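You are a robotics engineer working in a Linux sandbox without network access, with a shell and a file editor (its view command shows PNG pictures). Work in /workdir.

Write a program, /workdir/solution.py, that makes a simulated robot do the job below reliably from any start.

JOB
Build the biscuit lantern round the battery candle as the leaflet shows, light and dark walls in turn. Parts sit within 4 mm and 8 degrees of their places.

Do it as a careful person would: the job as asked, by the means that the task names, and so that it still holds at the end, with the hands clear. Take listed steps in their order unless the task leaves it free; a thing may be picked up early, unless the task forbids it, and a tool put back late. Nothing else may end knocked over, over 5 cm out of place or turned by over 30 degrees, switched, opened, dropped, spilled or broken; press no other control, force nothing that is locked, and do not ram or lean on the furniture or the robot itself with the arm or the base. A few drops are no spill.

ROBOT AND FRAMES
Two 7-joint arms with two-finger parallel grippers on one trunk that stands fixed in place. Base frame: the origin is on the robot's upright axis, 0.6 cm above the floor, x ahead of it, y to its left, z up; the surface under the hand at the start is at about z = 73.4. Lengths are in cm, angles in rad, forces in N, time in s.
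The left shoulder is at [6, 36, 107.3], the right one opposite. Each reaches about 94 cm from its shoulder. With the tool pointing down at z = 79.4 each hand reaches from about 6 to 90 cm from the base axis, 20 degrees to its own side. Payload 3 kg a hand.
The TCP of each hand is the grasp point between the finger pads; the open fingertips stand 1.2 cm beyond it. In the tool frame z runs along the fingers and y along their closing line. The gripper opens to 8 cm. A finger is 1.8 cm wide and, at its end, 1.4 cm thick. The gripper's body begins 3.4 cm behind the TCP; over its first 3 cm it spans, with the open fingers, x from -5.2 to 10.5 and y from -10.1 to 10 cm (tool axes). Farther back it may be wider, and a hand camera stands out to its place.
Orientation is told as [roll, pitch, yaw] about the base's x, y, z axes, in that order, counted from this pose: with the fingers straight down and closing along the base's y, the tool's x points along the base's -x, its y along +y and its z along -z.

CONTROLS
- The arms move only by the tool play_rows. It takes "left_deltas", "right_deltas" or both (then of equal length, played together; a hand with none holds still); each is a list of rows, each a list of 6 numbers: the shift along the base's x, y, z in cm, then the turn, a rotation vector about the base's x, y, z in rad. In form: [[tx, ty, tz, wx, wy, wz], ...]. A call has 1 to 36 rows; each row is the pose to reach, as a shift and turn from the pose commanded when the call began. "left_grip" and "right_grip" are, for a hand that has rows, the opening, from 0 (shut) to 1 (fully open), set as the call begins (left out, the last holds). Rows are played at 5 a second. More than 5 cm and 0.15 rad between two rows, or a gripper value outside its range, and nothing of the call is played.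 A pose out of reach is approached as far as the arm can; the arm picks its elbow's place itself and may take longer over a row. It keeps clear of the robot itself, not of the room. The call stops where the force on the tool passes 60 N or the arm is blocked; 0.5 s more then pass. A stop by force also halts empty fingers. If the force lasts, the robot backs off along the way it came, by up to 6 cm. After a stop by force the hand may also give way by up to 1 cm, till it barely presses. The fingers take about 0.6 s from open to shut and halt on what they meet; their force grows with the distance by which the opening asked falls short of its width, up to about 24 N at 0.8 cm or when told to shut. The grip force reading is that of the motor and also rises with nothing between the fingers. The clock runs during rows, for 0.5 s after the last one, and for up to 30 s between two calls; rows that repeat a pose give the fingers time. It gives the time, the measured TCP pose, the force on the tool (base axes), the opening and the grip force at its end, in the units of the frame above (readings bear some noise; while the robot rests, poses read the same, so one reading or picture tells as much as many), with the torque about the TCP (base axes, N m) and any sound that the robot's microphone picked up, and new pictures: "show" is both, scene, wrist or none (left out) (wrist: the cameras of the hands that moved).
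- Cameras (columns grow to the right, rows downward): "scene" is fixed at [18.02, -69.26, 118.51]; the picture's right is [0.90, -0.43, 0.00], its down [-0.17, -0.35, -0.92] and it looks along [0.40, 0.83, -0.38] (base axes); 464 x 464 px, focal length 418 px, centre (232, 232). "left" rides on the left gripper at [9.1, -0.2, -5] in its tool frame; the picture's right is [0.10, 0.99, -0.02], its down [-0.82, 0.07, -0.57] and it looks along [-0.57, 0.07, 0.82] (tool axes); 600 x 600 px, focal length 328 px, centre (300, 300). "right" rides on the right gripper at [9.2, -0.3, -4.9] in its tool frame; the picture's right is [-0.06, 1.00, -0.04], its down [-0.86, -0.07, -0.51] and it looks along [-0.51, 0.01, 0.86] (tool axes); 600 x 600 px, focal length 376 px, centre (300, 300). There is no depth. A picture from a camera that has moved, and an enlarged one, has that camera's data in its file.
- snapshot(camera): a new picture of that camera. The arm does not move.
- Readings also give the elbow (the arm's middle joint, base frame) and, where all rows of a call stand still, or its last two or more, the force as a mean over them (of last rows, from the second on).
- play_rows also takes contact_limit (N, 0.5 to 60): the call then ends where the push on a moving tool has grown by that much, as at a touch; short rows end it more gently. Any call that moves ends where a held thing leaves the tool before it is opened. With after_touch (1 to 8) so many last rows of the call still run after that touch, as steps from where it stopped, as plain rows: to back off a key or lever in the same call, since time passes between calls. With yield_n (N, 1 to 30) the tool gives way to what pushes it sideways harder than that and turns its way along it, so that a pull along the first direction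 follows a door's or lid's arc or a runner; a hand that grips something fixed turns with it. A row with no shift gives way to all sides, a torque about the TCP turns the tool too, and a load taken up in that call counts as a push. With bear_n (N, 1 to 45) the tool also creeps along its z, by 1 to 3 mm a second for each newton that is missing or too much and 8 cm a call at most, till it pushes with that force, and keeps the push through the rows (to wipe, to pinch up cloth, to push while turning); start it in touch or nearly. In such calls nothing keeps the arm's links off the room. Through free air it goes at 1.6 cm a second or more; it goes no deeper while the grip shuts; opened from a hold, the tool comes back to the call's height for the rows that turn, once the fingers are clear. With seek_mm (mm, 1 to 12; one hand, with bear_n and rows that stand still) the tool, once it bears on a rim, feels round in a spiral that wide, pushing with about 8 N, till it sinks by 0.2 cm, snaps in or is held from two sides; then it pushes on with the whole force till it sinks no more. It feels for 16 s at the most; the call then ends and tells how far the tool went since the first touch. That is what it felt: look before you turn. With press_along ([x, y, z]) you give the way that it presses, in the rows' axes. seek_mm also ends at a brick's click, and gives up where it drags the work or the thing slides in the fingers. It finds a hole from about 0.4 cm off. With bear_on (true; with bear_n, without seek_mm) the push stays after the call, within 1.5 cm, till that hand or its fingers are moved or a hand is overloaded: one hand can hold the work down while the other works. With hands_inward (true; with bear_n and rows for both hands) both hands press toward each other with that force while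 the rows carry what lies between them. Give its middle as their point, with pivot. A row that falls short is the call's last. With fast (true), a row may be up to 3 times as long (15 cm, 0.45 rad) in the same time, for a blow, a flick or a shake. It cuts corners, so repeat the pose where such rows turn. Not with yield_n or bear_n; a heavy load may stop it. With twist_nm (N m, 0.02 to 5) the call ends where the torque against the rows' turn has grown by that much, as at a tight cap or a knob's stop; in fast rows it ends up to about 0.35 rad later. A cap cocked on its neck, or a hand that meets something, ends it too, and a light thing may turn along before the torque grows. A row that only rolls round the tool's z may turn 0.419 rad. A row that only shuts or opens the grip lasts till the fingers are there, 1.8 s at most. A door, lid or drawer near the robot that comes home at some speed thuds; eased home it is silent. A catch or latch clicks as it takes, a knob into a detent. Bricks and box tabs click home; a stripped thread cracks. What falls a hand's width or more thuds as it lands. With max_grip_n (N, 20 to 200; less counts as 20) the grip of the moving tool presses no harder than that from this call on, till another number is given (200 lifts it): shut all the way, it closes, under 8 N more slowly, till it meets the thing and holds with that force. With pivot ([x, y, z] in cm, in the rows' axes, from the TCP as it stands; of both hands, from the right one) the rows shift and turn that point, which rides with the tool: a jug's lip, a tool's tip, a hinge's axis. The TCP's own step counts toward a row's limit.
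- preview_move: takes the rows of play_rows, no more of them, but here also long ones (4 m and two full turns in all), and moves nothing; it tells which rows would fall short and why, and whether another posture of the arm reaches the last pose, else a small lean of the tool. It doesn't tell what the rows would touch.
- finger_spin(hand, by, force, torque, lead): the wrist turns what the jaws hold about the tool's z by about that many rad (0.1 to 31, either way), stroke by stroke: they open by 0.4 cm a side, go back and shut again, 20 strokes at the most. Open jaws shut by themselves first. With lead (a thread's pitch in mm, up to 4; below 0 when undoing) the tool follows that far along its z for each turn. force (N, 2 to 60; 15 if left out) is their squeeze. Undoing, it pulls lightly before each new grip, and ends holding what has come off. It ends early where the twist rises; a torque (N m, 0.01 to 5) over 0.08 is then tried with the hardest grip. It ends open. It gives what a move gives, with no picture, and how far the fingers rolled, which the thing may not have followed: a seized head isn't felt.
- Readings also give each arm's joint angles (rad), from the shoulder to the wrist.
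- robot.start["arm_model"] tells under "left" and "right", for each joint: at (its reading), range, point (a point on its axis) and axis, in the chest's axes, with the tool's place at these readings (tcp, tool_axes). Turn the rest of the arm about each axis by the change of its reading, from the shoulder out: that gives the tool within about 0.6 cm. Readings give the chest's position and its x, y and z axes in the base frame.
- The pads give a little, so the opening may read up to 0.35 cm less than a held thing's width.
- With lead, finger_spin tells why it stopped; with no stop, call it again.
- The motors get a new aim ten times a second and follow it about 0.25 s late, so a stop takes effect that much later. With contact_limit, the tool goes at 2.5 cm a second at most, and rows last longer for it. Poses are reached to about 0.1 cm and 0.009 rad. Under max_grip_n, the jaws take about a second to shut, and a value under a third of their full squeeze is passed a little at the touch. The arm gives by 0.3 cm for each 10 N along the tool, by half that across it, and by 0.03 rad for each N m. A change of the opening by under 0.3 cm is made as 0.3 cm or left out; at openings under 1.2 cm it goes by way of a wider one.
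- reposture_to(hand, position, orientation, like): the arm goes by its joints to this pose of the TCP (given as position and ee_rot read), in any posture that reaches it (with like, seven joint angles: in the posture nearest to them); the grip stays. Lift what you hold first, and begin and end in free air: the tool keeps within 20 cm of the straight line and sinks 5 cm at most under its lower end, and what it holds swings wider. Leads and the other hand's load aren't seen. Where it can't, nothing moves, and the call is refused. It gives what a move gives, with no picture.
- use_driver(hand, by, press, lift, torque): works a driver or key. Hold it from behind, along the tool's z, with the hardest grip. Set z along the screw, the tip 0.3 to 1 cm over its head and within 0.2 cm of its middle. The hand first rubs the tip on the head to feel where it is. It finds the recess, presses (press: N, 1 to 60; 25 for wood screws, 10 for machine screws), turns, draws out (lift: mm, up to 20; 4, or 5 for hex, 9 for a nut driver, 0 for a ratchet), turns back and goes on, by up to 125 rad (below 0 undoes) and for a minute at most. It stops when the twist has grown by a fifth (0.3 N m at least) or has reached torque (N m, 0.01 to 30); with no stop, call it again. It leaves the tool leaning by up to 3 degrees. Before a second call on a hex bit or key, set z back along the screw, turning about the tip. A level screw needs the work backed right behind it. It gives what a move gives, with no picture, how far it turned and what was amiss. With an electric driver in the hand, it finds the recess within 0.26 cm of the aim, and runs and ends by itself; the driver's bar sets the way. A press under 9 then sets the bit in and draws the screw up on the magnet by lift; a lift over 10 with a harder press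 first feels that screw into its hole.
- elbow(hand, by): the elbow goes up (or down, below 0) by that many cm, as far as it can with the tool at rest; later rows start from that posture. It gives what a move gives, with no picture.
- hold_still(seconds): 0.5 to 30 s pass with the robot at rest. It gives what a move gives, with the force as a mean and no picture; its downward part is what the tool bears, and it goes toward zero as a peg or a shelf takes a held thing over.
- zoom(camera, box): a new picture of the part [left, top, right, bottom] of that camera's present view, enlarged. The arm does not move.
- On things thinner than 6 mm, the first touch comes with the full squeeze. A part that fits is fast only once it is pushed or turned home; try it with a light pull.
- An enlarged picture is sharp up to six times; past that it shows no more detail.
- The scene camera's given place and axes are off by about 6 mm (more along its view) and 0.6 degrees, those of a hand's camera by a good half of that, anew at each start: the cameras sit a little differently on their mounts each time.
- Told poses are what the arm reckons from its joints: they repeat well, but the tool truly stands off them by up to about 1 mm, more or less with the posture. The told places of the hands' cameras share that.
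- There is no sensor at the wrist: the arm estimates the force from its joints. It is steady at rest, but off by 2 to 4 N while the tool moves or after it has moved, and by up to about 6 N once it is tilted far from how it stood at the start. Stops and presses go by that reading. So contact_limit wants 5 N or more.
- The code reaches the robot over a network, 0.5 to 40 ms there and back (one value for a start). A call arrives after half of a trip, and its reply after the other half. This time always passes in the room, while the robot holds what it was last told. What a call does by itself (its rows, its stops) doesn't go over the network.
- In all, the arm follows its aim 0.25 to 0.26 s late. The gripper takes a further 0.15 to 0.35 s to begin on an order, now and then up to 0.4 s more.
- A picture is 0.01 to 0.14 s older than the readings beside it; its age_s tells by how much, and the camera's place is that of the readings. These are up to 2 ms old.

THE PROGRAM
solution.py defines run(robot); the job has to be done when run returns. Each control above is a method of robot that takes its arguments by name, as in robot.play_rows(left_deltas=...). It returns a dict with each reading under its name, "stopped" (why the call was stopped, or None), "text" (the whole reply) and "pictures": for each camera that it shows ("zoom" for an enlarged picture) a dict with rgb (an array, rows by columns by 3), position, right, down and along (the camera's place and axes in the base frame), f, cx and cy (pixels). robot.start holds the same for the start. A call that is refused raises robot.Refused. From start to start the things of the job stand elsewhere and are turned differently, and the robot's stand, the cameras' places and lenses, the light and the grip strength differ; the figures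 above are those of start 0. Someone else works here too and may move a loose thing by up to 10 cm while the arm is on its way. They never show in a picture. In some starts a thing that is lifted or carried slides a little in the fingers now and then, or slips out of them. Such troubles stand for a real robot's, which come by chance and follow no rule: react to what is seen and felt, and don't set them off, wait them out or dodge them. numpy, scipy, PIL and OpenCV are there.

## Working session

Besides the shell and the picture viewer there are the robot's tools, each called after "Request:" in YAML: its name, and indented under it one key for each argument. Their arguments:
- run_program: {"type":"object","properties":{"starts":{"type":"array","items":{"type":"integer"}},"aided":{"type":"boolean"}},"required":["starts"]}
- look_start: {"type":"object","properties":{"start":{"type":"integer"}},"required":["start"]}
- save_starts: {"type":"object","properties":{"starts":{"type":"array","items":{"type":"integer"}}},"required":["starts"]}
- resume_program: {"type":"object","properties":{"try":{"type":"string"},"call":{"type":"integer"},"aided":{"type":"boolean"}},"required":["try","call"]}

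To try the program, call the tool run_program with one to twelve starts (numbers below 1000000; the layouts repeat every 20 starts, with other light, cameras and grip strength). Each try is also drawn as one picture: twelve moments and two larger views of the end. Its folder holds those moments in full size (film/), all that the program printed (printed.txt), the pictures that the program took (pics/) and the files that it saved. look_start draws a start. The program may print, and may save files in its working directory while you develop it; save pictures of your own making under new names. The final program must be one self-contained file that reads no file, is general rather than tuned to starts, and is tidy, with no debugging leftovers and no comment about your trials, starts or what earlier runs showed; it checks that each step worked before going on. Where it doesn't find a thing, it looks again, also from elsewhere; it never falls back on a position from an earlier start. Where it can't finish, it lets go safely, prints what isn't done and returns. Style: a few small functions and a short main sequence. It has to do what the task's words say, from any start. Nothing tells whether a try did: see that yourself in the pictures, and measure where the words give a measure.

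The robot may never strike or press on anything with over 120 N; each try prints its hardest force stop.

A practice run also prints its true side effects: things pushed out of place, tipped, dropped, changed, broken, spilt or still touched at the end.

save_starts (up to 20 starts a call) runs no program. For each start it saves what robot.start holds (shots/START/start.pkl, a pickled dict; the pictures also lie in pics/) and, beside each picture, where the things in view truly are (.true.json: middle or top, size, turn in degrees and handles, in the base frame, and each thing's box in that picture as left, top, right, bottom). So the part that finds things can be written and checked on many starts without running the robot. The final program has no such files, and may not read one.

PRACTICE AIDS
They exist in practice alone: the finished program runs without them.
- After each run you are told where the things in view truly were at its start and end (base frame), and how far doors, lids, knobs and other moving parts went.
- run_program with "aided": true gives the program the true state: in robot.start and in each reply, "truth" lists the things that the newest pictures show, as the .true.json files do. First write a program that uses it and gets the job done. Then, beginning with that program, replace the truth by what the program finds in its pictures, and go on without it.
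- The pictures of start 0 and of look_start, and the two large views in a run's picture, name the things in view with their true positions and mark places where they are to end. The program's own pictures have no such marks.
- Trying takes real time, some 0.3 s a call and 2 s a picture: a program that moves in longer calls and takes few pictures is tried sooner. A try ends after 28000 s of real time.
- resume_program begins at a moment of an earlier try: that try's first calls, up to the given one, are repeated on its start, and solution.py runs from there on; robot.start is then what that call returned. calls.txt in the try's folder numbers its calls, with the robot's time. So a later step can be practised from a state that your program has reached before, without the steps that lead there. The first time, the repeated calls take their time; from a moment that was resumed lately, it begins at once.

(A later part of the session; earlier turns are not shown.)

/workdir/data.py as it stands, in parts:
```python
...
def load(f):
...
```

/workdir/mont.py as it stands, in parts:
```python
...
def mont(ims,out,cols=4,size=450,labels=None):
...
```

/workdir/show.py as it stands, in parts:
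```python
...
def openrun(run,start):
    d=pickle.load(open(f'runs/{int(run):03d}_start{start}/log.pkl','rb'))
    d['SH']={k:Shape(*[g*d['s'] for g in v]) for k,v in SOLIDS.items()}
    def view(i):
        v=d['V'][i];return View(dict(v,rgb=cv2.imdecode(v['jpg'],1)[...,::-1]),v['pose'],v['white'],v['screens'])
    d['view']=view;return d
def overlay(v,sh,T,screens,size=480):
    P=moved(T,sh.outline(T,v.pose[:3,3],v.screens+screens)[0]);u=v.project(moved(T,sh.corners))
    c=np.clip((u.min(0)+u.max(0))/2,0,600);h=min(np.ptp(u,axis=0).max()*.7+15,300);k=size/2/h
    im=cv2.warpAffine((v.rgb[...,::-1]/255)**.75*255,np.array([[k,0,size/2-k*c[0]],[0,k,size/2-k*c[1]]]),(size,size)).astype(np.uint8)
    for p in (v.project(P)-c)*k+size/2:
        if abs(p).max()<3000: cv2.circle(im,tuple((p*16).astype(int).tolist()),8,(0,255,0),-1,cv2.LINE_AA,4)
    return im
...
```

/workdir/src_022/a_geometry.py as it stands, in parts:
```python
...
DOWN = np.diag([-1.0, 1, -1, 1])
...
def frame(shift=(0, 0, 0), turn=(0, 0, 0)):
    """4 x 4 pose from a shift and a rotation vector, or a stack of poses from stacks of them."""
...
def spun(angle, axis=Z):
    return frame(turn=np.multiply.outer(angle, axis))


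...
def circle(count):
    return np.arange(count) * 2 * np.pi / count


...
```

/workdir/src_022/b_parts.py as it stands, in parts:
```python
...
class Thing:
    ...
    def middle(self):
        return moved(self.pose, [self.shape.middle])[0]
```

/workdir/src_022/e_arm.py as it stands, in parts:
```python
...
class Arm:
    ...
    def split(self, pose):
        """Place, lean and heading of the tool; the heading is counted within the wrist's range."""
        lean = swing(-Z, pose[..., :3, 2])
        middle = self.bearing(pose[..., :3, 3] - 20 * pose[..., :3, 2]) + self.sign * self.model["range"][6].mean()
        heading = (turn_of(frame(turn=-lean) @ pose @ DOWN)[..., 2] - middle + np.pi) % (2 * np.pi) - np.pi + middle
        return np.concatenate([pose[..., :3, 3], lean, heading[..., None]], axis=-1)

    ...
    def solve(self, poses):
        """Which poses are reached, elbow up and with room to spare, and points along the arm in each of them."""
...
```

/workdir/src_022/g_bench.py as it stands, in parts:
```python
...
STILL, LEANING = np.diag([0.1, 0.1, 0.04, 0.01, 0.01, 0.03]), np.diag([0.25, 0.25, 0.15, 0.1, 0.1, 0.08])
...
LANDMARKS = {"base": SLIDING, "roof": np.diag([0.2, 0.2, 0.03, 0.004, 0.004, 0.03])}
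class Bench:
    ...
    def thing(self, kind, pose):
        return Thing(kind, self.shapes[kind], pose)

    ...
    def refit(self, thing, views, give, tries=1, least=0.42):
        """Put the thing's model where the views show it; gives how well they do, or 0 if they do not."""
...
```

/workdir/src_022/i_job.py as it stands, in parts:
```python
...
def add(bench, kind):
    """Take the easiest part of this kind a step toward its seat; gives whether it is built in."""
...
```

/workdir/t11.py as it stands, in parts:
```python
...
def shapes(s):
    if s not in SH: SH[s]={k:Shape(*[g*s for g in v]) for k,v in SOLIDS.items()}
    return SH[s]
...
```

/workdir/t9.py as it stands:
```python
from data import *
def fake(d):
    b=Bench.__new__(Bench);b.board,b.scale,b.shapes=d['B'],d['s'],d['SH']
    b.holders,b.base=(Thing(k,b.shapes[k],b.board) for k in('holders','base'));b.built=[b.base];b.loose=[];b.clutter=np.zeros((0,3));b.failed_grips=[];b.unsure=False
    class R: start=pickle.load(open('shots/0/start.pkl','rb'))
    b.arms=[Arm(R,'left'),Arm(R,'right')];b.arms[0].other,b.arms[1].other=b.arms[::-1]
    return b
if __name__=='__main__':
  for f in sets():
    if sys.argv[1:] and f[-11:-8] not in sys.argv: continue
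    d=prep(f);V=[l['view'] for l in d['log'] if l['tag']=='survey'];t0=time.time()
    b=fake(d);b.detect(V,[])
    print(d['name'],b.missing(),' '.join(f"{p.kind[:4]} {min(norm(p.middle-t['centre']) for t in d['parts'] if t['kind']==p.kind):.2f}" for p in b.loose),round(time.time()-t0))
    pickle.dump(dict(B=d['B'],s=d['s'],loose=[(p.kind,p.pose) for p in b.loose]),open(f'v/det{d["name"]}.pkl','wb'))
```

View /workdir/v/a.jpg

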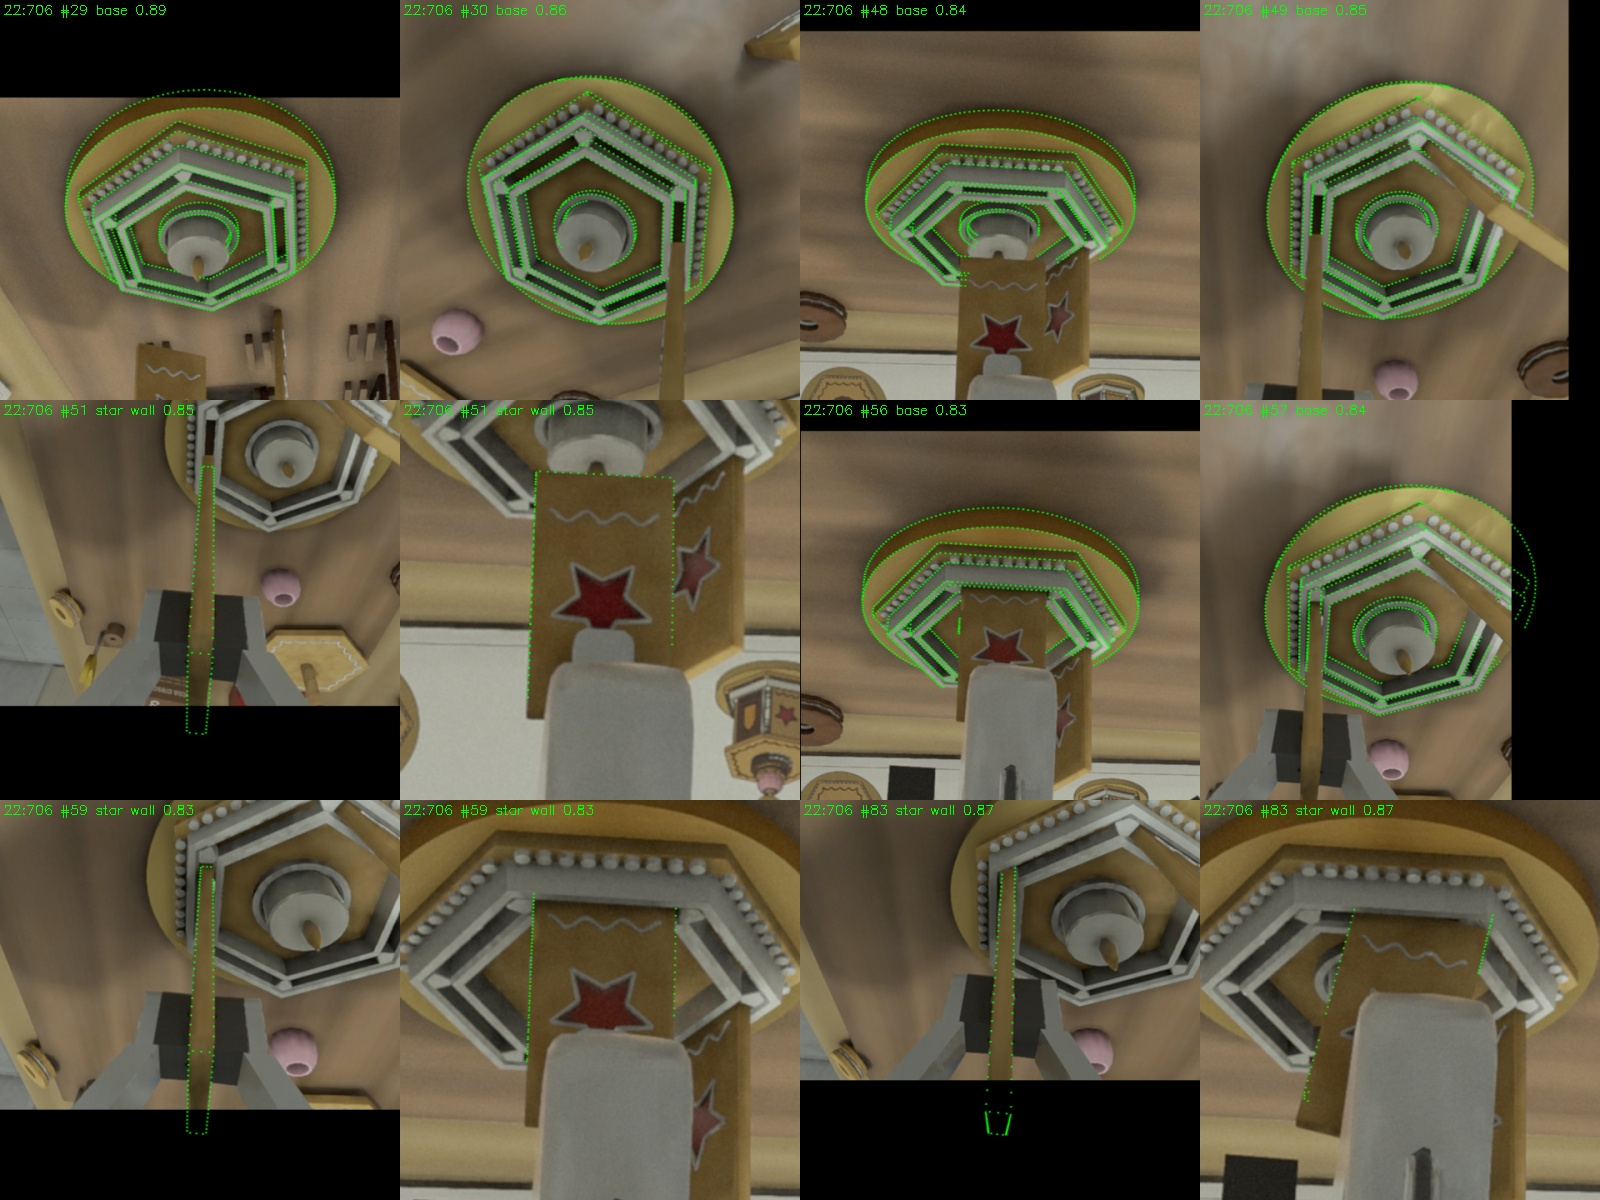

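```bash
cd /workdir && cat > t54.py <<'E'
from show import *
E=[]
for f in sorted(glob.glob('runs/02*/log.pkl')):
    d=pickle.load(open(f,'rb'));R=d['R']
    for i in range(len(R)-1):
        a,b=R[i],R[i+1]
        if a['kind'] in LANDMARKS and b['kind']==a['kind'] and len(a['views'])==1==len(b['views']) and a['views']!=b['views']:
            v=d['V'][a['views'][0]];j=[x for x in d['J'] if x[0]<=v['call']][-1][4][v['side']+'_joint angles']
            E.append((norm((a['after']-b['after'])[:3,3]),f[5:17],i,a['kind'],round(float(a['q']),2),round(float(b['q']),2),round(norm(v['pose'][:3,3]-a['after'][:3,3])),v['side'],j))
e=np.array([x[0] for x in E]);print(len(e),np.percentile(e,[50,75,90,95,99,100]).round(2))
D=np.array([x[6] for x in E])
for lo in range(30,75,8):
    m=(D>=lo)&(D<lo+8)
    if m.any(): print(lo,m.sum(),np.percentile(e[m],[50,90,100]).round(2))
seen=set()
for x in sorted(E,key=lambda x:-x[0])[:120]:
    k=(x[1],x[2]//15)
    if k not in seen: seen.add(k);print(round(x[0],2),*x[1:])
E
python3 t54.py; sed -n 185,230p runs/022_start706/log.txt | cut -c1-220
```

```text
1271 [0.12 0.19 0.28 0.36 0.52 0.74]
38 292 [0.1  0.2  0.31]
46 764 [0.12 0.26 0.48]
54 118 [0.18 0.43 0.59]
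62 97 [0.17 0.52 0.74]
0.74 022_start706 76 base 0.83 0.87 67 right [0.269, -1.311, 0.848, 2.794, 0.457, 0.929, 0.564]
0.69 022_start706 68 base 0.84 0.85 67 right [0.269, -1.311, 0.848, 2.794, 0.457, 0.929, 0.564]
0.66 022_start706 52 base 0.83 0.87 67 right [0.269, -1.311, 0.848, 2.794, 0.457, 0.929, 0.564]
0.59 021_start608 119 base 0.78 0.78 59 right [0.054, -0.524, 0.785, 2.522, 0.063, 0.377, 0.485]
0.53 020_start515 66 base 0.88 0.79 67 right [0.206, -1.44, 0.925, 2.796, 0.627, 1.014, 0.469]
0.52 020_start515 78 base 0.84 0.88 67 right [0.206, -1.44, 0.925, 2.796, 0.627, 1.014, 0.469]
0.52 021_start608 123 base 0.76 0.82 59 right [0.054, -0.524, 0.785, 2.522, 0.061, 0.377, 0.485]
0.49 021_start608 135 base 0.75 0.79 59 right [0.054, -0.524, 0.785, 2.522, 0.061, 0.377, 0.485]
0.48 021_start608 245 roof 0.87 0.8 49 left [0.398, 0.349, -0.866, 1.518, 0.93, 1.634, -1.925]
0.48 021_start608 255 roof 0.89 0.75 49 left [0.398, 0.349, -0.866, 1.518, 0.93, 1.634, -1.925]
0.46 022_start703 9 base 0.74 0.79 61 right [0.223, -1.346, 1.086, 2.677, 0.815, 0.909, 0.358]
0.46 020_start502 55 base 0.82 0.9 59 right [0.216, -1.267, 1.004, 2.777, 0.574, 0.857, 0.588]
0.45 020_start502 43 base 0.86 0.89 59 right [0.216, -1.267, 1.004, 2.777, 0.574, 0.857, 0.588]
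0.44 022_start703 131 base 0.75 0.77 52 right [0.0, -0.895, 1.114, 2.585, 0.623, 0.534, 0.335]
0.44 022_start703 119 base 0.8 0.76 51 right [0.0, -0.895, 1.114, 2.585, 0.623, 0.534, 0.335]
0.44 022_start703 17 base 0.79 0.83 61 right [0.223, -1.346, 1.086, 2.677, 0.815, 0.909, 0.36]
0.43 020_start500 73 base 0.79 0.86 52 right [0.225, -0.74, 0.845, 2.843, 0.312, 0.281, 0.452]
0.43 020_start500 77 base 0.8 0.84 52 right [0.225, -0.74, 0.843, 2.843, 0.312, 0.281, 0.452]
0.42 021_start615 68 base 0.87 0.83 67 right [0.218, -1.419, 0.915, 2.803, 0.6, 0.995, 0.478]
0.42 022_start704 78 base 0.8 0.89 66 right [0.295, -1.281, 0.96, 2.719, 0.48, 0.96, 0.691]
0.41 021_start602 51 base 0.83 0.9 59 right [0.29, -1.244, 0.977, 2.796, 0.501, 0.855, 0.668]
0.39 022_start704 74 base 0.83 0.9 67 right [0.295, -1.281, 0.96, 2.719, 0.48, 0.96, 0.691]
0.39 021_start607 44 base 0.88 0.83 51 right [0.384, -0.602, 0.707, 2.875, 0.487, 0.119, 0.044]
0.39 021_start615 56 base 0.91 0.82 67 right [0.218, -1.419, 0.915, 2.803, 0.6, 0.995, 0.478]
0.39 020_start506 47 base 0.79 0.9 66 right [0.291, -1.288, 0.827, 2.779, 0.421, 0.93, 0.593]
0.38 021_start607 48 base 0.86 0.89 51 right [0.384, -0.602, 0.707, 2.875, 0.487, 0.119, 0.044]
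0.38 020_start501 119 base 0.83 0.8 59 right [0.073, -0.604, 0.885, 2.484, 0.113, 0.476, 0.565]
0.37 020_start501 123 base 0.81 0.81 59 right [0.073, -0.604, 0.885, 2.484, 0.113, 0.476, 0.565]
0.37 020_start506 43 base 0.85 0.88 66 right [0.291, -1.288, 0.827, 2.779, 0.421, 0.93, 0.593]
0.37 022_start701 81 base 0.86 0.79 52 right [0.386, 0.063, -0.124, 2.084, 0.876, 0.873, -1.676]
0.37 022_start703 70 base 0.82 0.85 52 right [0.031, -0.96, 1.222, 2.616, 0.696, 0.536, 0.4]
0.36 021_start516 226 roof 0.85 0.75 63 right [0.515, -0.843, 0.106, 2.639, 0.12, 0.644, -0.066]
0.35 021_start618 51 base 0.88 0.91 52 right [0.154, -0.578, 0.693, 2.834, 0.182, 0.145, 0.36]
0.35 021_start516 221 roof 0.83 0.82 63 right [0.515, -0.843, 0.106, 2.639, 0.12, 0.644, -0.066]
0.34 020_start500 126 base 0.82 0.7 52 right [0.227, -0.724, 0.674, 2.798, 0.243, 0.33, 0.353]
0.33 020_start507 67 base 0.8 0.89 51 right [0.271, -0.639, 0.939, 2.723, -0.061, 0.344, 0.932]
0.33 022_start701 93 base 0.8 0.82 52 right [0.386, 0.063, -0.124, 2.084, 0.876, 0.873, -1.677]
0.33 021_start516 55 base 0.91 0.82 52 right [0.033, 0.597, 0.045, 1.314, 0.702, 1.318, -1.801]
0.32 022_start703 43 base 0.9 0.8 52 right [-0.031, 0.159, 0.206, 1.936, 0.757, 1.117, -1.857]
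0.32 022_start716 78 base 0.81 0.87 58 right [0.211, -0.635, 0.742, 2.728, 0.079, 0.311, 0.56]
0.32 022_start704 162 base 0.86 0.72 52 left [0.098, 0.25, -0.164, 1.688, 0.742, 1.395, -1.925]
0.32 021_start618 43 base 0.9 0.9 52 right [0.154, -0.578, 0.693, 2.834, 0.182, 0.145, 0.36]
0.32 022_start716 74 base 0.81 0.87 58 right [0.211, -0.635, 0.742, 2.728, 0.079, 0.311, 0.56]
0.32 021_start516 131 base 0.87 0.76 60 right [0.178, -0.668, 0.672, 2.662, 0.185, 0.398, 0.372]
0.31 021_start602 248 roof 0.89 0.9 49 left [0.433, -0.833, 0.344, 2.71, -0.012, 0.576, 0.415]
0.31 022_start701 43 base 0.91 0.79 52 right [0.119, 0.517, 0.065, 1.421, 0.716, 1.234, -1.742]
0.31 020_start507 75 base 0.81 0.88 51 right [0.271, -0.639, 0.939, 2.723, -0.061, 0.344, 0.932]
0.31 020_start505 47 base 0.9 0.86 52 right [-0.056, 0.387, -0.08, 1.618, 0.723, 1.381, -2.026]
0.31 020_start506 147 base 0.83 0.62 52 left [0.284, 0.398, -0.358, 1.47, 0.834, 1.468, -1.876]
0.3 021_start516 143 base 0.82 0.83 60 right [0.178, -0.668, 0.672, 2.662, 0.185, 0.398, 0.372]
0.3 022_start701 55 base 0.9 0.88 52 right [0.119, 0.517, 0.066, 1.421, 0.716, 1.234, -1.742]
0.3 022_start716 170 base 0.81 0.83 60 right [-0.126, -0.916, 0.963, 2.639, 0.812, 0.555, -0.079]
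0.3 022_start701 127 base 0.82 0.78 59 right [0.108, -0.656, 0.876, 2.51, 0.161, 0.503, 0.55]
0.29 021_start516 74 base 0.85 0.86 58 right [0.133, -0.649, 0.834, 2.695, 0.213, 0.325, 0.468]
0.29 021_start516 82 base 0.84 0.87 58 right [0.133, -0.649, 0.834, 2.695, 0.213, 0.325, 0.468]
0.29 022_start701 146 base 0.82 0.71 53 right [0.154, 0.421, 0.096, 1.419, 0.689, 1.267, -1.62]
0.29 021_start602 238 roof 0.87 0.87 49 left [0.433, -0.833, 0.344, 2.71, -0.012, 0.576, 0.414]
0.29 020_start501 208 roof 0.8 0.79 48 right [0.867, -0.25, -0.22, 2.314, 0.255, 0.401, -0.435]
0.28 020_start507 120 base 0.77 0.81 51 right [0.307, -0.632, 0.794, 2.69, -0.086, 0.387, 0.838]
 560.4 c345   slip [-0.02 -0.01 0.01 | -0.2 0.2 0.0]
 564.0 c349    fit#101 base q0.83 col0.62 n1 [0.14 -0.05 0.01 | -0.0 -0.0 -0.1] 
 564.0 c349    fit#102 base q0.84 col0.63 n1 [-0.12 0.05 0.01 | 0.0 0.0 0.2] 
 564.0 c349    fit#103 base q0.84 col0.63 n1 [-0.00 0.01 0.01 | -0.0 -0.0 -0.1] 
 564.0 c349    fit#104 star wall q0.83 col0.48 n1 [-0.01 -0.06 0.04 | -0.2 -0.0 -0.3] 
 564.0 c349 SEATED star wall [0.04 0.05 0.04 | 0.2 -0.1 -0.3]
 566.1 c350 plan star wall cost 3.92 left [69.67 20.56 78.47 -0.    0.02  0.    0.03] [64.86 -2.96 81.8   0.02 -0.96  0.   -3.12] 0.4s
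 587.6 c360 scan#105 19103
 595.1 c364    fit#106 star wall q0.86 col0.63 n1 [-0.04 0.00 0.06 | -0.7 -0.1 0.5] 
 595.1 c364 UPSIDE_DOWN False
 595.1 c364 plan star wall cost 3.92 left [69.63 20.57 78.49 -0.02  0.02  0.    0.04] [64.9  -2.96 81.77  0.02 -0.96  0.   -3.12] 0.4s
 603.7 c367   play left {'contact_limit': 9} miss [-0.01 -0.02 -0.05 | 0.0 0.1 -0.1] gap 5.3 0.0 F [-1.  -0.6  0.2] 
 603.7 c368    fit#107 star wall q0.00 col0.01 n1 [0.00 0.00 0.00 | 0.0 0.0 0.0] FAIL
 603.7 c368 TROUBLE the star wall has moved
 629.6 c385 REPOSTURE left [0.248, -0.62, -0.429, 2.609, -0.271, 1.115, 0.016] [-0.209, -0.557, -0.009, 2.609, -0.007, 1.091, -0.213] None
 639.7 c393 survey#108 [('small', 50.7, -25.0, 76.1, 27), ('large', 84.3, -14.7, 76.5, 2), ('roof', 77.4, -29.3, 79.0, 0), ('arch ', 57.1, 12.4, 79.9, 0), ('arch ', 57.1, 20.0, 80.0, 0), ('dome', 72.4, -17.4, 76.9, 3), (
 670.9 c401 survey#109 [('star ', 69.6, 20.6, 78.4, 53), (3,)]  []
 670.9 c401 plan star wall cost 4.30 left [68.41 20.53 80.53 -0.    0.02  0.    0.03] [63.98 -2.97 83.96  0.02 -0.96  0.   -3.12] 0.4s
 688.5 c409 scan#110 18561
 696.7 c412 REPOSTURE left [-0.855, -0.668, 0.576, 2.597, 0.38, 1.155, -0.541] [-0.215, -0.56, -0.003, 2.613, -0.002, 1.087, -0.215] None
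 704.5 c416    fit#111 star wall q0.71 col0.65 n1 [0.03 0.01 0.10 | -4.2 -0.1 2.8] 
 704.5 c416 UPSIDE_DOWN False
 704.5 c416 plan star wall cost 4.50 left [68.44 20.54 80.65 -0.08  0.01  0.    0.07] [63.96 -2.88 83.97  0.02 -0.96  0.   -3.12] 0.5s
 713.0 c419   play left {'contact_limit': 9} miss [0.06 0.01 0.01 | -0.1 0.2 0.2] gap 5.3 0.2 F [-0.3 -0.2  1. ] 
 713.0 c420    fit#112 star wall q0.00 col0.02 n1 [0.00 0.00 0.00 | 0.0 0.0 0.0] FAIL
 713.0 c420 TROUBLE the star wall has moved
 746.1 c444 survey#113 [('arch ', 57.1, 20.0, 80.0, 0), ('star ', 69.6, 20.6, 78.3, 54), ('arch ', 57.1, 12.4, 79.9, 0), ('cresc', 54.3, -29.2, 78.8, 0), ('small', 50.7, -25.0, 76.1, 30), ('arch ', 66.0, 20.8, 79.9, 8), 
 746.1 c444 plan star wall cost 6.91 left [69.62 20.56 78.46  0.    0.02 -0.    0.02] [64.9  -2.96 81.77  0.02 -0.96  0.   -3.12] 0.5s
 785.0 c454 scan#114 17647
 792.6 c458    fit#115 star wall q0.86 col0.62 n1 [-0.05 0.01 -0.03 | -1.7 -0.0 1.6] 
 792.6 c458 UPSIDE_DOWN False
 792.6 c458 plan star wall cost 7.00 left [69.58 20.57 78.48 -0.03  0.02  0.    0.04] [64.86 -2.96 81.8   0.02 -0.96  0.   -3.12] 0.5s
 801.9 c461   play left {'contact_limit': 9} miss [0.01 0.00 -0.01 | -0.0 0.1 -0.1] gap 5.3 0.0 F [-1.6 -0.3 -0.7] 
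 801.9 c462    fit#116 star wall q0.00 col0.01 n1 [0.00 0.00 0.00 | 0.0 0.0 0.0] FAIL
 801.9 c462 TROUBLE the star wall has moved
 837.9 c486 survey#117 [('small', 50.7, -25.1, 76.3, 26), ('roof', 77.4, -29.3, 78.9, 0), ('large', 84.3, -14.8, 76.5, 1), ('dome', 72.4, -17.4, 77.0, 2), ('arch ', 57.1, 20.1, 79.8, 0), ('arch ', 57.1, 12.3, 79.8, 0), (
 874.2 c494 survey#118 [('star ', 69.7, 20.6, 78.4, 53), (3,)]  []
 874.2 c494 plan star wall cost 7.27 left [68.45 20.54 80.4  -0.    0.02  0.    0.03] [64.06 -2.97 83.9   0.02 -0.96  0.   -3.12] 0.4s
 891.8 c502 scan#119 17874
 899.4 c506    fit#120 star wall q0.86 col0.63 n1 [-0.07 -0.02 -0.03 | -1.2 -0.3 0.8] 
 899.4 c506 UPSIDE_DOWN False
 899.4 c506 plan star wall cost 7.38 left [68.37 20.52 80.49 -0.02  0.01  0.    0.04] [63.95 -2.95 83.97  0.02 -0.96  0.   -3.12] 0.4s
 908.0 c509   play left {'contact_limit': 9} miss [-0.02 0.02 -0.00 | -0.1 0.1 -0.1] gap 5.3 0.1 F [-0.9 -0.7 -0.7] 
 908.0 c510    fit#121 star wall q0.00 col0.02 n1 [0.00 0.00 0.00 | 0.0 0.0 0.0] FAIL
 908.0 c510 TROUBLE the star wall has moved
 943.1 c534 survey#122 [('small', 50.7, -25.0, 76.1, 27), ('large', 84.3, -14.7, 76.5, 2), ('star ', 69.7, 20.6, 78.4, 53), ('roof', 77.4, -29.3, 79.0, 0), ('arch ', 57.1, 20.1, 80.0, 0), ('arch ', 57.1, 12.3, 79.9, 0), 
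```

```bash
cd /workdir && python3 show.py 22:714 75 76 22:716 145 146 22:718 141 142 22:719 232 256 22:706 107
```

```text
(no output)
```

View /workdir/v/a.jpg

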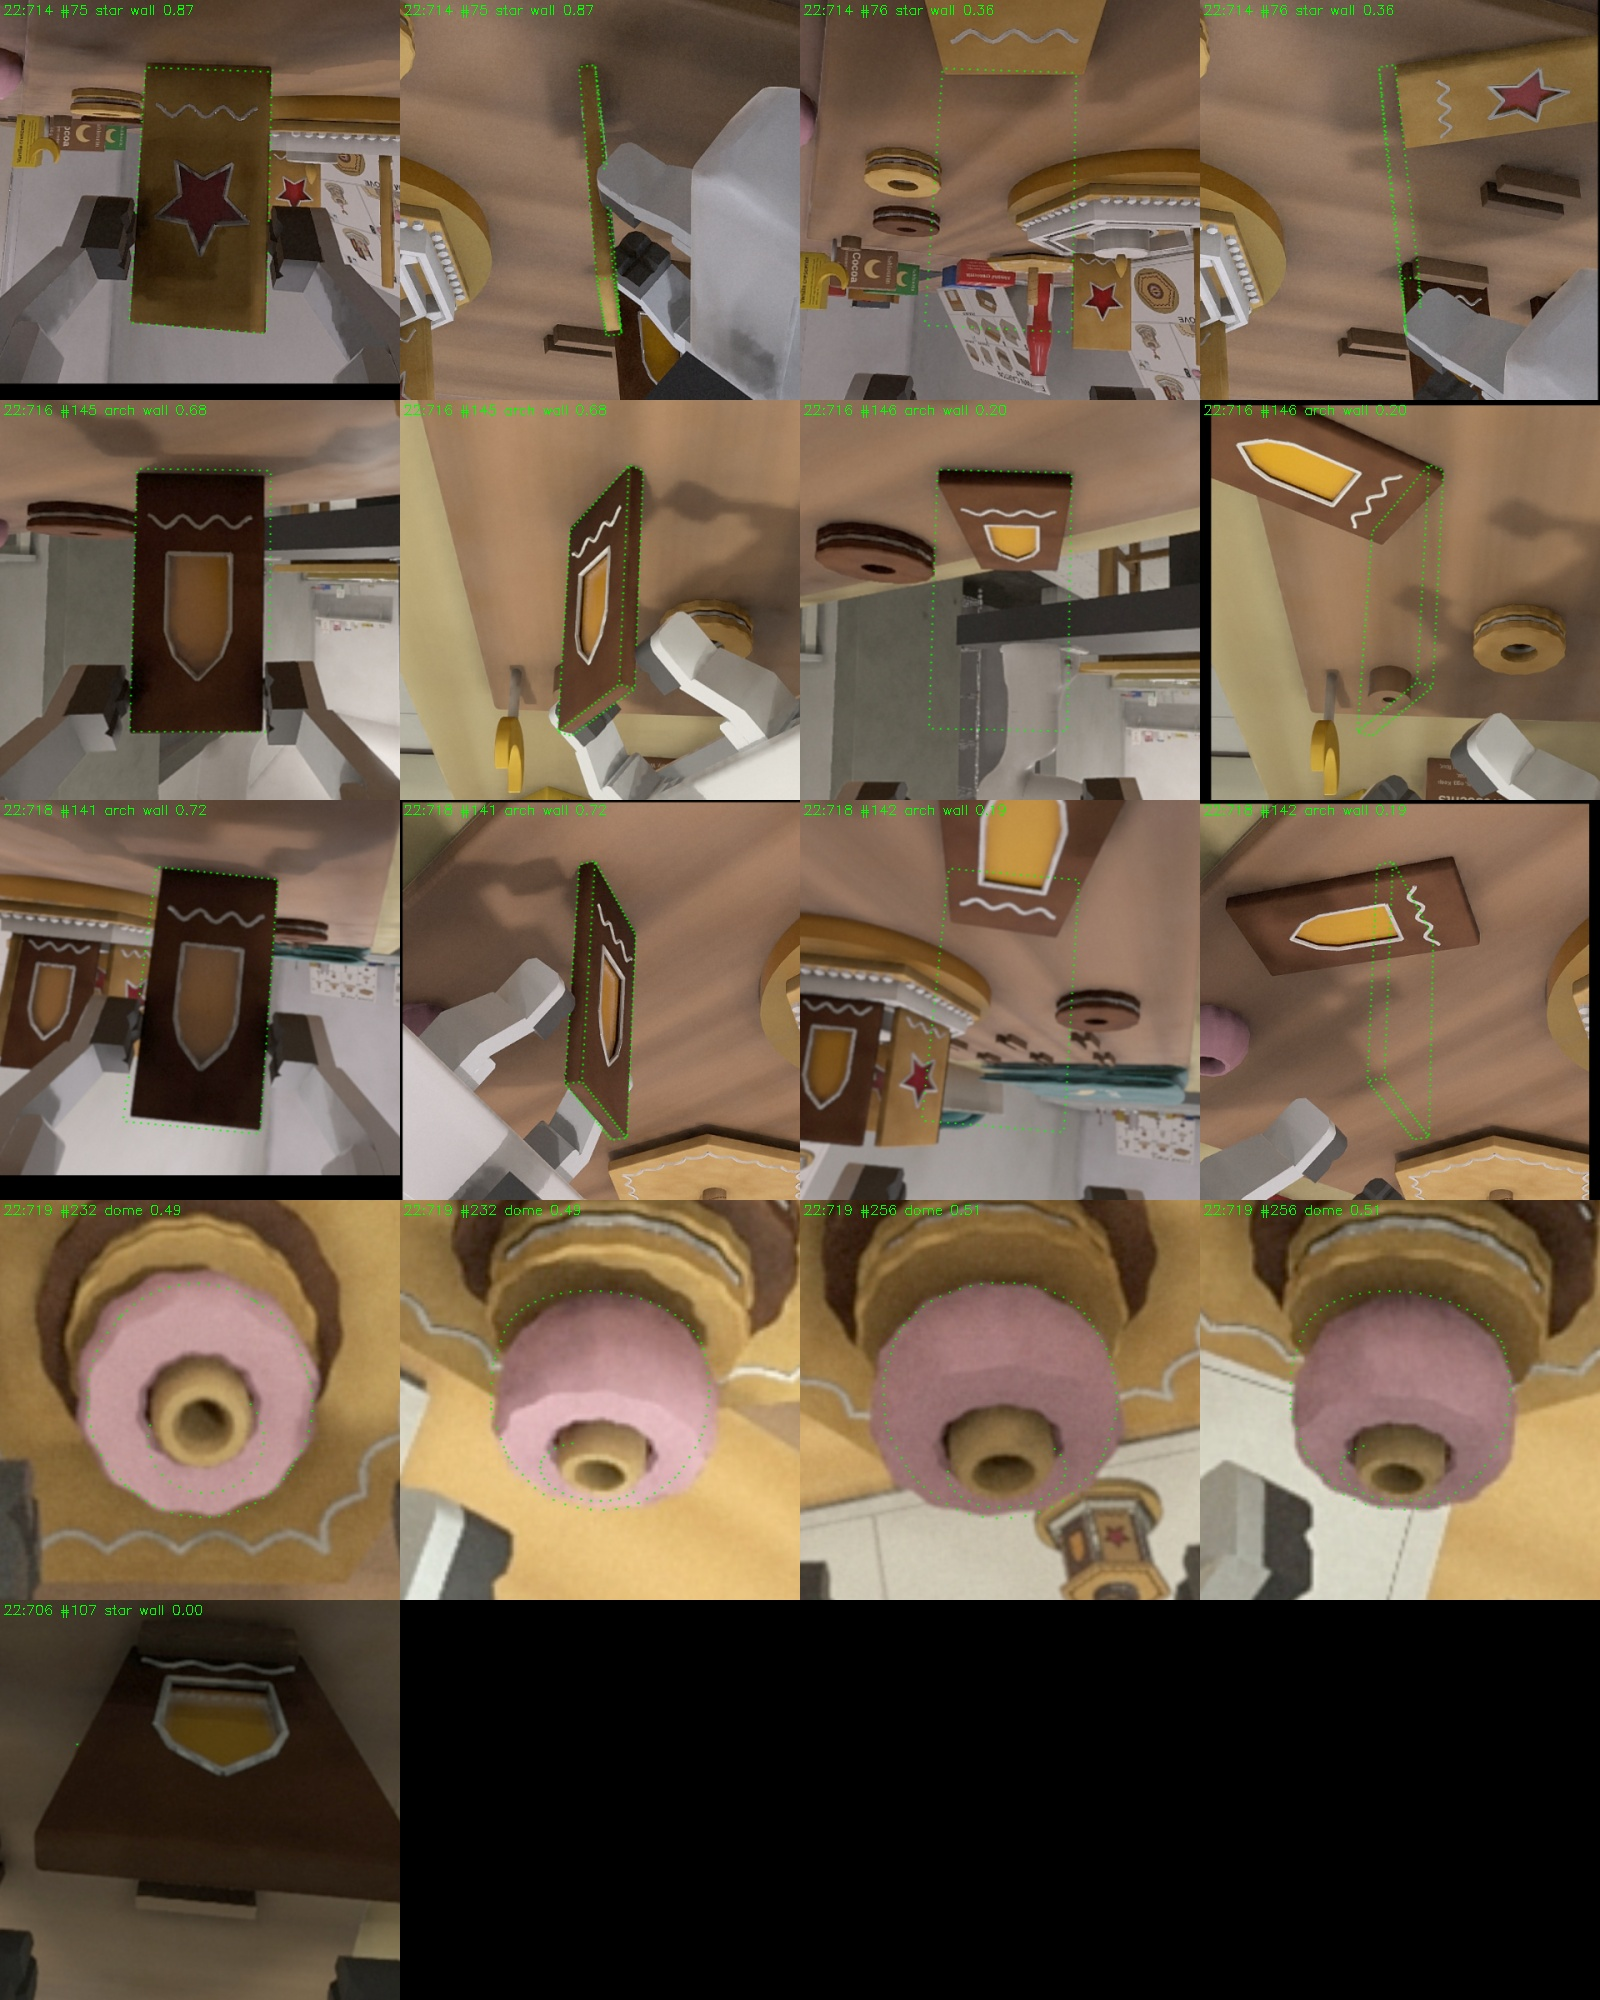

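```bash
cd /workdir && awk '/INJECT/{f=1} f' runs/022_start719/log.txt | grep "dome\|TROUBLE\|PINCH" | grep -v "plan dome None" | cut -c1-200 | awk '!/plan/ || NR%1==0' | head -80
```

```text
 811.3 c555 INJECT DROP dome mid
 815.5 c558 TROUBLE injected
 857.6 c592 survey#204 [('cresc', 50.0, -18.2, 78.9, 0), (8,)] MISSING ['dome']
 880.4 c600 survey#205 [('dome', 79.6, 22.8, 76.8, 178), (3,)]  []
 886.7 c604    fit#206 dome q0.76 col0.87 n1 [-0.01 0.01 0.01 | -0.3 0.2 -0.6] 
 886.7 c604 TROUBLE the dome cannot be gripped where it is
 918.2 c628 survey#207 [('dome', 79.6, 22.8, 76.8, 179), ('cresc', 50.1, -18.1, 78.8, 1), (8,)]  []
 936.0 c634    fit#208 dome q0.70 col0.85 n1 [-0.04 -0.03 -0.04 | -2.3 0.1 0.1] 
 936.0 c634 TROUBLE the dome cannot be gripped where it is
 969.1 c659 survey#209 [('cresc', 50.1, -18.2, 78.8, 1), ('dome', 79.6, 22.9, 77.5, 7), (8,)]  []
 969.1 c659 plan dome cost 0.81 left [79.62 22.81 77.57 -0.13 -0.01  0.   -0.33] [66.21  8.86 90.56 -0.   -0.    0.   -0.08] 0.4s
 986.0 c665    fit#210 dome q0.71 col0.85 n1 [-0.08 0.02 0.14 | -0.2 -1.6 0.4] 
 986.0 c665 plan dome cost 0.80 left [79.55 22.83 77.5  -0.13 -0.04  0.   -0.59] [66.22  8.89 90.35 -0.   -0.    0.   -0.08] 0.3s
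 994.2 c669    fit#211 dome q0.53 col0.66 n1 [-0.08 0.05 -0.02 | -0.1 -0.0 0.1] 
 994.2 c669    fit#212 dome q0.64 col0.68 n1 [0.07 -0.05 -0.02 | 0.1 -0.0 0.1] 
1020.2 c691 PINCH 3.49 3.39 2.3 True 23s
1025.5 c695    fit#217 dome q0.62 col0.62 n13 [-0.11 0.01 -0.13 | 1.9 -13.1 -1.7] 
1028.5 c698    fit#222 dome q0.60 col0.60 n11 [-0.03 0.02 -0.04 | -2.5 -13.6 -0.9] 
1033.8 c702    fit#227 dome q0.70 col0.63 n2 [-0.19 0.01 0.11 | 1.2 -9.6 -0.5] 
1039.2 c707    fit#232 dome q0.49 col0.50 n4 [0.38 0.05 0.12 | -0.1 0.4 0.0] 
1039.2 c707 NOT SEATED dome [0.35 -0.12 0.12 | 0.1 0.4 0.0]
1039.2 c707 TROUBLE the dome does not sit right
1071.9 c731 survey#233 [('cresc', 49.9, -18.1, 78.8, 1), ('dome', 66.1, 8.8, 91.0, 7), (8,)]  []
1071.9 c731 plan dome cost 1.14 left [66.13  8.76 91.04  0.01 -0.13  0.   -0.3 ] [66.26  8.86 90.56 -0.   -0.    0.   -0.34] 1.3s
1090.1 c737    fit#234 dome q0.83 col0.72 n1 [0.10 0.09 0.31 | -8.4 7.6 -1.4] 
1090.1 c737 plan dome cost 1.18 left [66.18  8.8  91.08 -0.14  0.    0.   -1.36] [66.22  8.85 90.28 -0.   -0.    0.   -0.34] 1.3s
1100.2 c741    fit#235 dome q0.60 col0.60 n1 [-0.02 0.04 -0.00 | -0.0 -0.0 0.0] 
1100.2 c741    fit#236 dome q0.74 col0.63 n1 [0.02 -0.03 0.00 | 0.0 0.1 -0.2] 
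1118.6 c756 PINCH 3.49 3.41 2.3 True 15s
1123.5 c760    fit#241 dome q0.59 col0.73 n13 [-0.08 0.08 -0.42 | 4.6 12.1 -2.5] 
1126.8 c763    fit#246 dome q0.64 col0.70 n9 [0.12 -0.03 0.30 | -1.5 -8.3 0.8] 
1132.3 c767    fit#251 dome q0.64 col0.64 n8 [-0.13 0.12 -0.14 | 3.6 9.8 -2.8] 
1136.7 c771    fit#256 dome q0.51 col0.66 n4 [0.40 -0.05 0.10 | -0.0 0.5 0.2] 
1136.7 c771 NOT SEATED dome [0.18 -0.35 0.10 | 0.4 0.3 0.2]
1136.7 c771 TROUBLE the dome does not sit right
1171.9 c796 survey#257 [('cresc', 50.1, -18.1, 78.8, 0), ('dome', 66.1, 8.9, 91.2, 7), (8,)]  []
1171.9 c796 plan dome cost 1.19 left [66.07  8.92 91.06  0.14 -0.    0.   -1.37] [66.2   8.91 90.31 -0.   -0.    0.   -0.07] 1.2s
1186.5 c800    fit#258 dome q0.85 col0.74 n1 [0.07 0.02 0.09 | -16.7 2.9 1.4] 
1186.5 c800 plan dome cost 1.22 left [66.13  8.84 91.11 -0.16  0.05  0.   -1.61] [66.24  8.9  90.28 -0.   -0.    0.   -0.07] 1.3s
1196.3 c804    fit#259 dome q0.58 col0.61 n1 [-0.02 0.04 0.00 | -0.0 -0.0 0.1] 
1196.3 c804    fit#260 dome q0.74 col0.64 n1 [0.02 -0.03 -0.01 | -0.1 0.1 0.1] 
1222.3 c826 PINCH 3.49 3.34 2.7 True 23s
1227.9 c830    fit#265 dome q0.62 col0.62 n18 [-0.16 -0.05 -0.01 | 2.5 -19.5 -1.5] 
1231.3 c833    fit#270 dome q0.58 col0.61 n50 [-0.08 0.01 0.23 | 0.1 -0.6 0.0] 
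1247.9 c847    fit#275 dome q0.70 col0.60 n3 [-0.76 0.09 0.80 | -0.1 -1.3 0.1] 
1251.1 c851    fit#280 dome q0.68 col0.64 n5 [-0.12 0.00 0.07 | -0.1 -2.8 0.2] 
1264.6 c865    fit#285 dome q0.69 col0.62 n2 [-0.05 -0.01 0.05 | 1.7 -6.0 -0.1] 
1271.4 c870    fit#290 dome q0.57 col0.60 n4 [0.19 0.12 -0.03 | -1.9 -0.8 0.0] 
1271.4 c870 SEATED dome [-0.13 -0.18 -0.03 | 1.1 1.7 0.0]
1338.2 c909 PINCH 0.67 0.69 0.4 True 14s
```

```bash
cd /workdir
cat > t55.py <<'E'
from show import *
ims=[];lab=[];seen=set()
for f in sorted(glob.glob('runs/019*/log.pkl')+glob.glob('runs/02*/log.pkl'))[::-1]:
    s=int(f.split('start')[1][:3])
    if s%20 in seen: continue
    d=openrun(f[5:8],s);R=[r for r in d['R'] if r['kind']=='dome' and r['after'][2,3]>85]
    if not R: continue
    if s!=719: seen.add(s%20)
    r=R[-1];v=d['view'](r['views'][-1])
    ims.append(overlay(v,d['SH']['dome'],r['after'],[]));lab.append(f"{s} q{r['q']:.2f}")
mont(ims,'v/a.jpg',7,230,lab)
E
python3 t55.py
```

```text
(no output)
```

View /workdir/v/a.jpg

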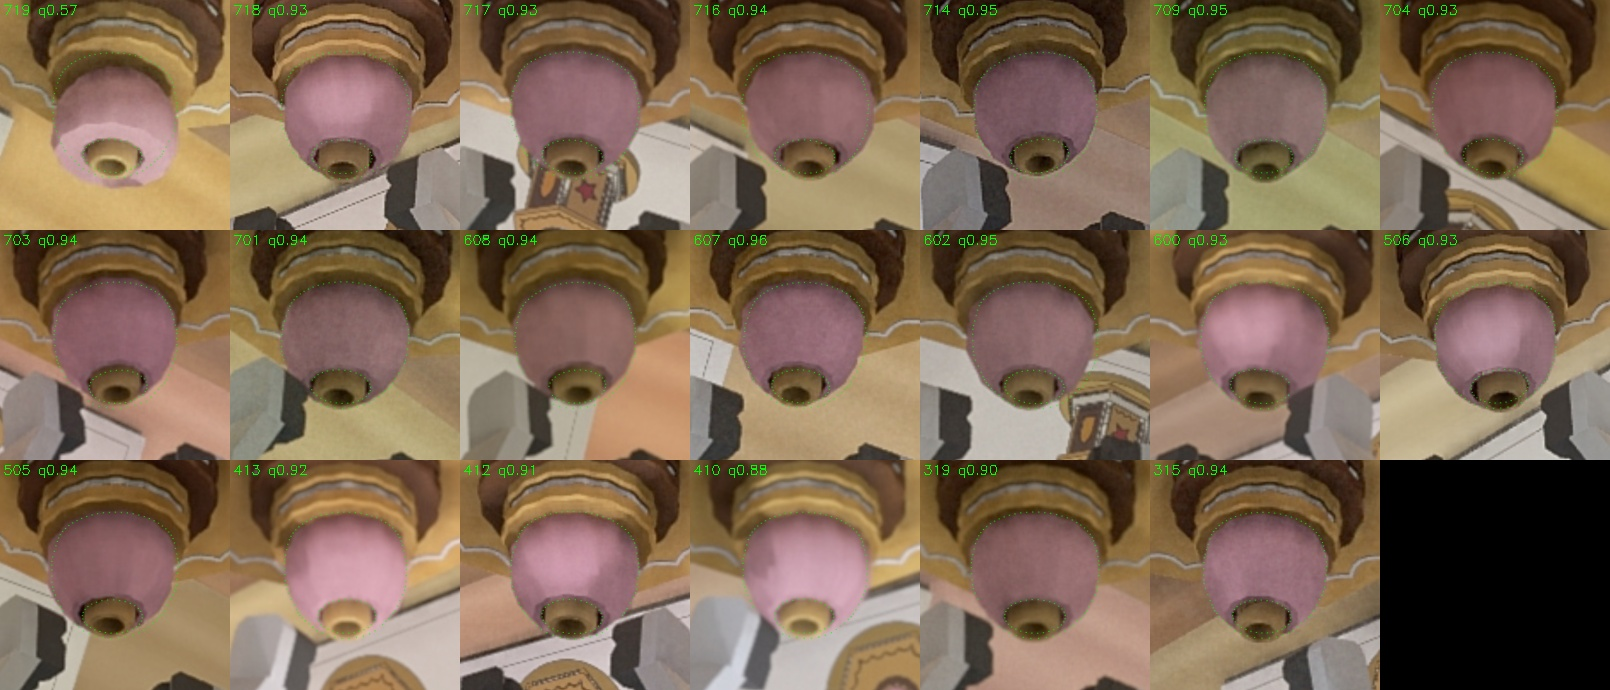

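```bash
cd /workdir && cat > t56.py <<'E'
from show import *
from t9 import fake
for f in sorted(glob.glob('runs/019*/log.pkl')+glob.glob('runs/02*/log.pkl'))[::-1][:int(sys.argv[1])]:
    s=int(f.split('start')[1].split('/')[0]);d=openrun(f[5:8],s)
    for n,r in enumerate(d['R']):
        if r['kind']=='dome' and len(r['views'])>1 and len({d['V'][i]['side'] for i in r['views']})==1 and np.array_equal(r['give'],LEANING):
            b=fake(dict(B=d['board'],s=d['s'],SH=d['SH']));b.loose=[b.thing(k,T) for k,T in r['others'][2:]];V=[d['view'](i) for i in r['views']]
            o=[]
            for F in np.eye(4),frame(2*b.shapes['dome'].middle,np.pi*Y):
                p=b.thing('dome',r['after']@F);m=b.refit(p,V,LEANING,tries=6);o+=[f'{m:.2f} z{(p.middle[2]-b.board[2,3]):.1f} t{np.degrees(np.arccos(p.pose[2,2])):.0f} |']
            print(s,n,*o,flush=True)
E
OMP_NUM_THREADS=1 python3 t56.py 40; python3 show.py 22:719 206 210; python3 - <<'E'
from show import *
from t9 import fake
d=openrun(22,719);b=fake(dict(B=d['board'],s=d['s'],SH=d['SH']))
print(b.arms[0].model['range'].T)
for a in b.arms:
    P=frame([46,0,108])@spun(-a.sign*np.pi/2,X)@spun(circle(8))@DOWN
    ok,_,j=a.solve(P);print(a.side);print(np.c_[ok,j,P[:,:3,0],a.split(P)[:,6]].round(2))
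E
```

```text
719 201 0.76 z1.1 t1 | 0.51 z0.5 t169 |
719 206 0.73 z1.0 t178 | 0.61 z1.5 t4 |
719 208 0.69 z1.0 t178 | 0.55 z1.1 t6 |
719 210 0.67 z1.9 t7 | 0.71 z1.2 t177 |
719 234 0.76 z15.6 t10 | 0.72 z14.9 t177 |
719 258 0.77 z15.5 t10 | 0.72 z14.9 t177 |
718 251 0.70 z1.1 t0 | 0.46 z0.5 t167 |
717 222 0.75 z1.2 t1 | 0.54 z0.5 t165 |
716 3 0.77 z0.6 t31 | 0.55 z0.0 t154 |
716 252 0.81 z1.0 t1 | 0.55 z0.4 t166 |
714 242 0.79 z-0.0 t1 | 0.54 z-0.6 t166 |
709 2 0.76 z0.6 t38 | 0.43 z0.1 t161 |
709 219 0.79 z1.1 t0 | 0.54 z0.5 t166 |
704 213 0.83 z1.0 t0 | 0.59 z0.4 t166 |
703 206 0.76 z1.1 t0 | 0.50 z0.5 t167 |
701 204 0.76 z1.1 t0 | 0.51 z0.5 t167 |
618 157 0.77 z1.1 t1 | 0.52 z0.5 t168 |
608 210 0.80 z1.1 t1 | 0.55 z0.5 t172 |
607 202 0.77 z1.1 t0 | 0.48 z0.4 t171 |
607 206 0.78 z1.1 t0 | 0.53 z0.5 t165 |
602 211 0.83 z1.1 t0 | 0.58 z0.4 t166 |
600 2 0.79 z1.1 t0 | 0.54 z0.4 t165 |
600 7 0.73 z1.1 t0 | 0.49 z0.5 t171 |
600 213 0.74 z1.2 t0 | 0.50 z0.6 t166 |
516 3 0.71 z0.6 t32 | 0.54 z0.1 t153 |
516 213 0.73 z1.1 t0 | 0.51 z0.4 t172 |
503 201 0.78 z1.1 t0 | 0.50 z0.4 t172 |
518 206 0.76 z1.0 t1 | 0.51 z0.4 t168 |
508 202 0.81 z1.1 t1 | 0.55 z0.5 t166 |
507 202 0.75 z1.0 t0 | 0.52 z0.4 t165 |
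506 201 0.72 z1.1 t1 | 0.50 z0.4 t166 |
505 221 0.78 z1.1 t1 | 0.54 z0.5 t165 |
504 209 0.78 z1.0 t1 | 0.49 z0.3 t169 |
502 200 0.81 z1.1 t0 | 0.56 z0.5 t165 |
501 200 0.79 z1.1 t0 | 0.52 z0.5 t167 |
500 2 0.76 z1.0 t0 | 0.51 z0.4 t165 |
500 208 0.70 z1.0 t0 | 0.47 z0.4 t166 |
413 120 0.81 z0.6 t34 | 0.55 z0.2 t153 |
412 140 0.73 z1.1 t1 | 0.51 z0.4 t165 |
410 132 0.78 z0.5 t31 | 0.52 z0.0 t155 |
319 121 0.80 z1.1 t1 | 0.52 z0.4 t170 |
318 140 0.72 z1.2 t1 | 0.51 z0.5 t172 |
317 141 0.81 z1.1 t0 | 0.59 z0.5 t166 |
316 3 0.72 z0.6 t30 | 0.53 z0.1 t159 |
316 131 0.73 z1.1 t0 | 0.51 z0.5 t167 |
315 128 0.75 z0.5 t26 | 0.53 z0.0 t157 |
314 121 0.73 z-0.1 t0 | 0.51 z-0.7 t167 |
[[-2.86 -1.73 -2.86  0.1  -2.86 -0.58 -3.65]
 [ 2.86  1.73  2.86  3.04  2.86  3.12  2.08]]
left
[[ 1.    0.56 -0.04 -0.14  2.49  1.89  1.3  -0.92 -1.    0.    0.   -0.  ]
 [ 1.    0.56 -0.04 -0.14  2.49  1.89  1.3  -0.14 -0.71 -0.    0.71  0.79]
 [ 1.    0.55 -0.04 -0.13  2.49  1.9   1.31  0.65 -0.   -0.    1.    1.57]
 [ 0.    0.62 -0.04 -0.21  2.48  1.89  1.3  -3.45  0.71 -0.    0.71 -3.93]
 [ 0.    0.55 -0.04 -0.13  2.49  1.89  1.3  -3.45  1.   -0.    0.   -3.14]
 [ 1.    0.56 -0.04 -0.14  2.49  1.89  1.3  -3.28  0.71  0.   -0.71 -2.36]
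 [ 1.    0.56 -0.04 -0.14  2.49  1.89  1.3  -2.49  0.    0.   -1.   -1.57]
 [ 1.    0.56 -0.04 -0.14  2.49  1.89  1.3  -1.71 -0.71  0.   -0.71 -0.79]]
right
[[ 1.    0.56 -0.04 -0.14  2.49  1.9   1.3  -0.92 -1.    0.    0.    0.  ]
 [ 1.    0.56 -0.04 -0.14  2.49  1.9   1.3  -1.71 -0.71 -0.   -0.71  0.79]
 [ 1.    0.56 -0.04 -0.14  2.49  1.9   1.3  -2.49 -0.   -0.   -1.    1.57]
 [ 1.    0.56 -0.04 -0.14  2.49  1.9   1.3  -3.28  0.71 -0.   -0.71  2.36]
 [ 0.    0.55 -0.04 -0.13  2.49  1.89  1.3  -3.45  1.   -0.   -0.    3.14]
 [ 0.    0.63 -0.04 -0.21  2.48  1.89  1.3  -3.45  0.71  0.    0.71  3.93]
 [ 1.    0.55 -0.04 -0.13  2.49  1.9   1.3   0.65  0.    0.    1.   -1.57]
 [ 1.    0.56 -0.04 -0.14  2.49  1.9   1.3  -0.14 -0.71  0.    0.71 -0.79]]
```

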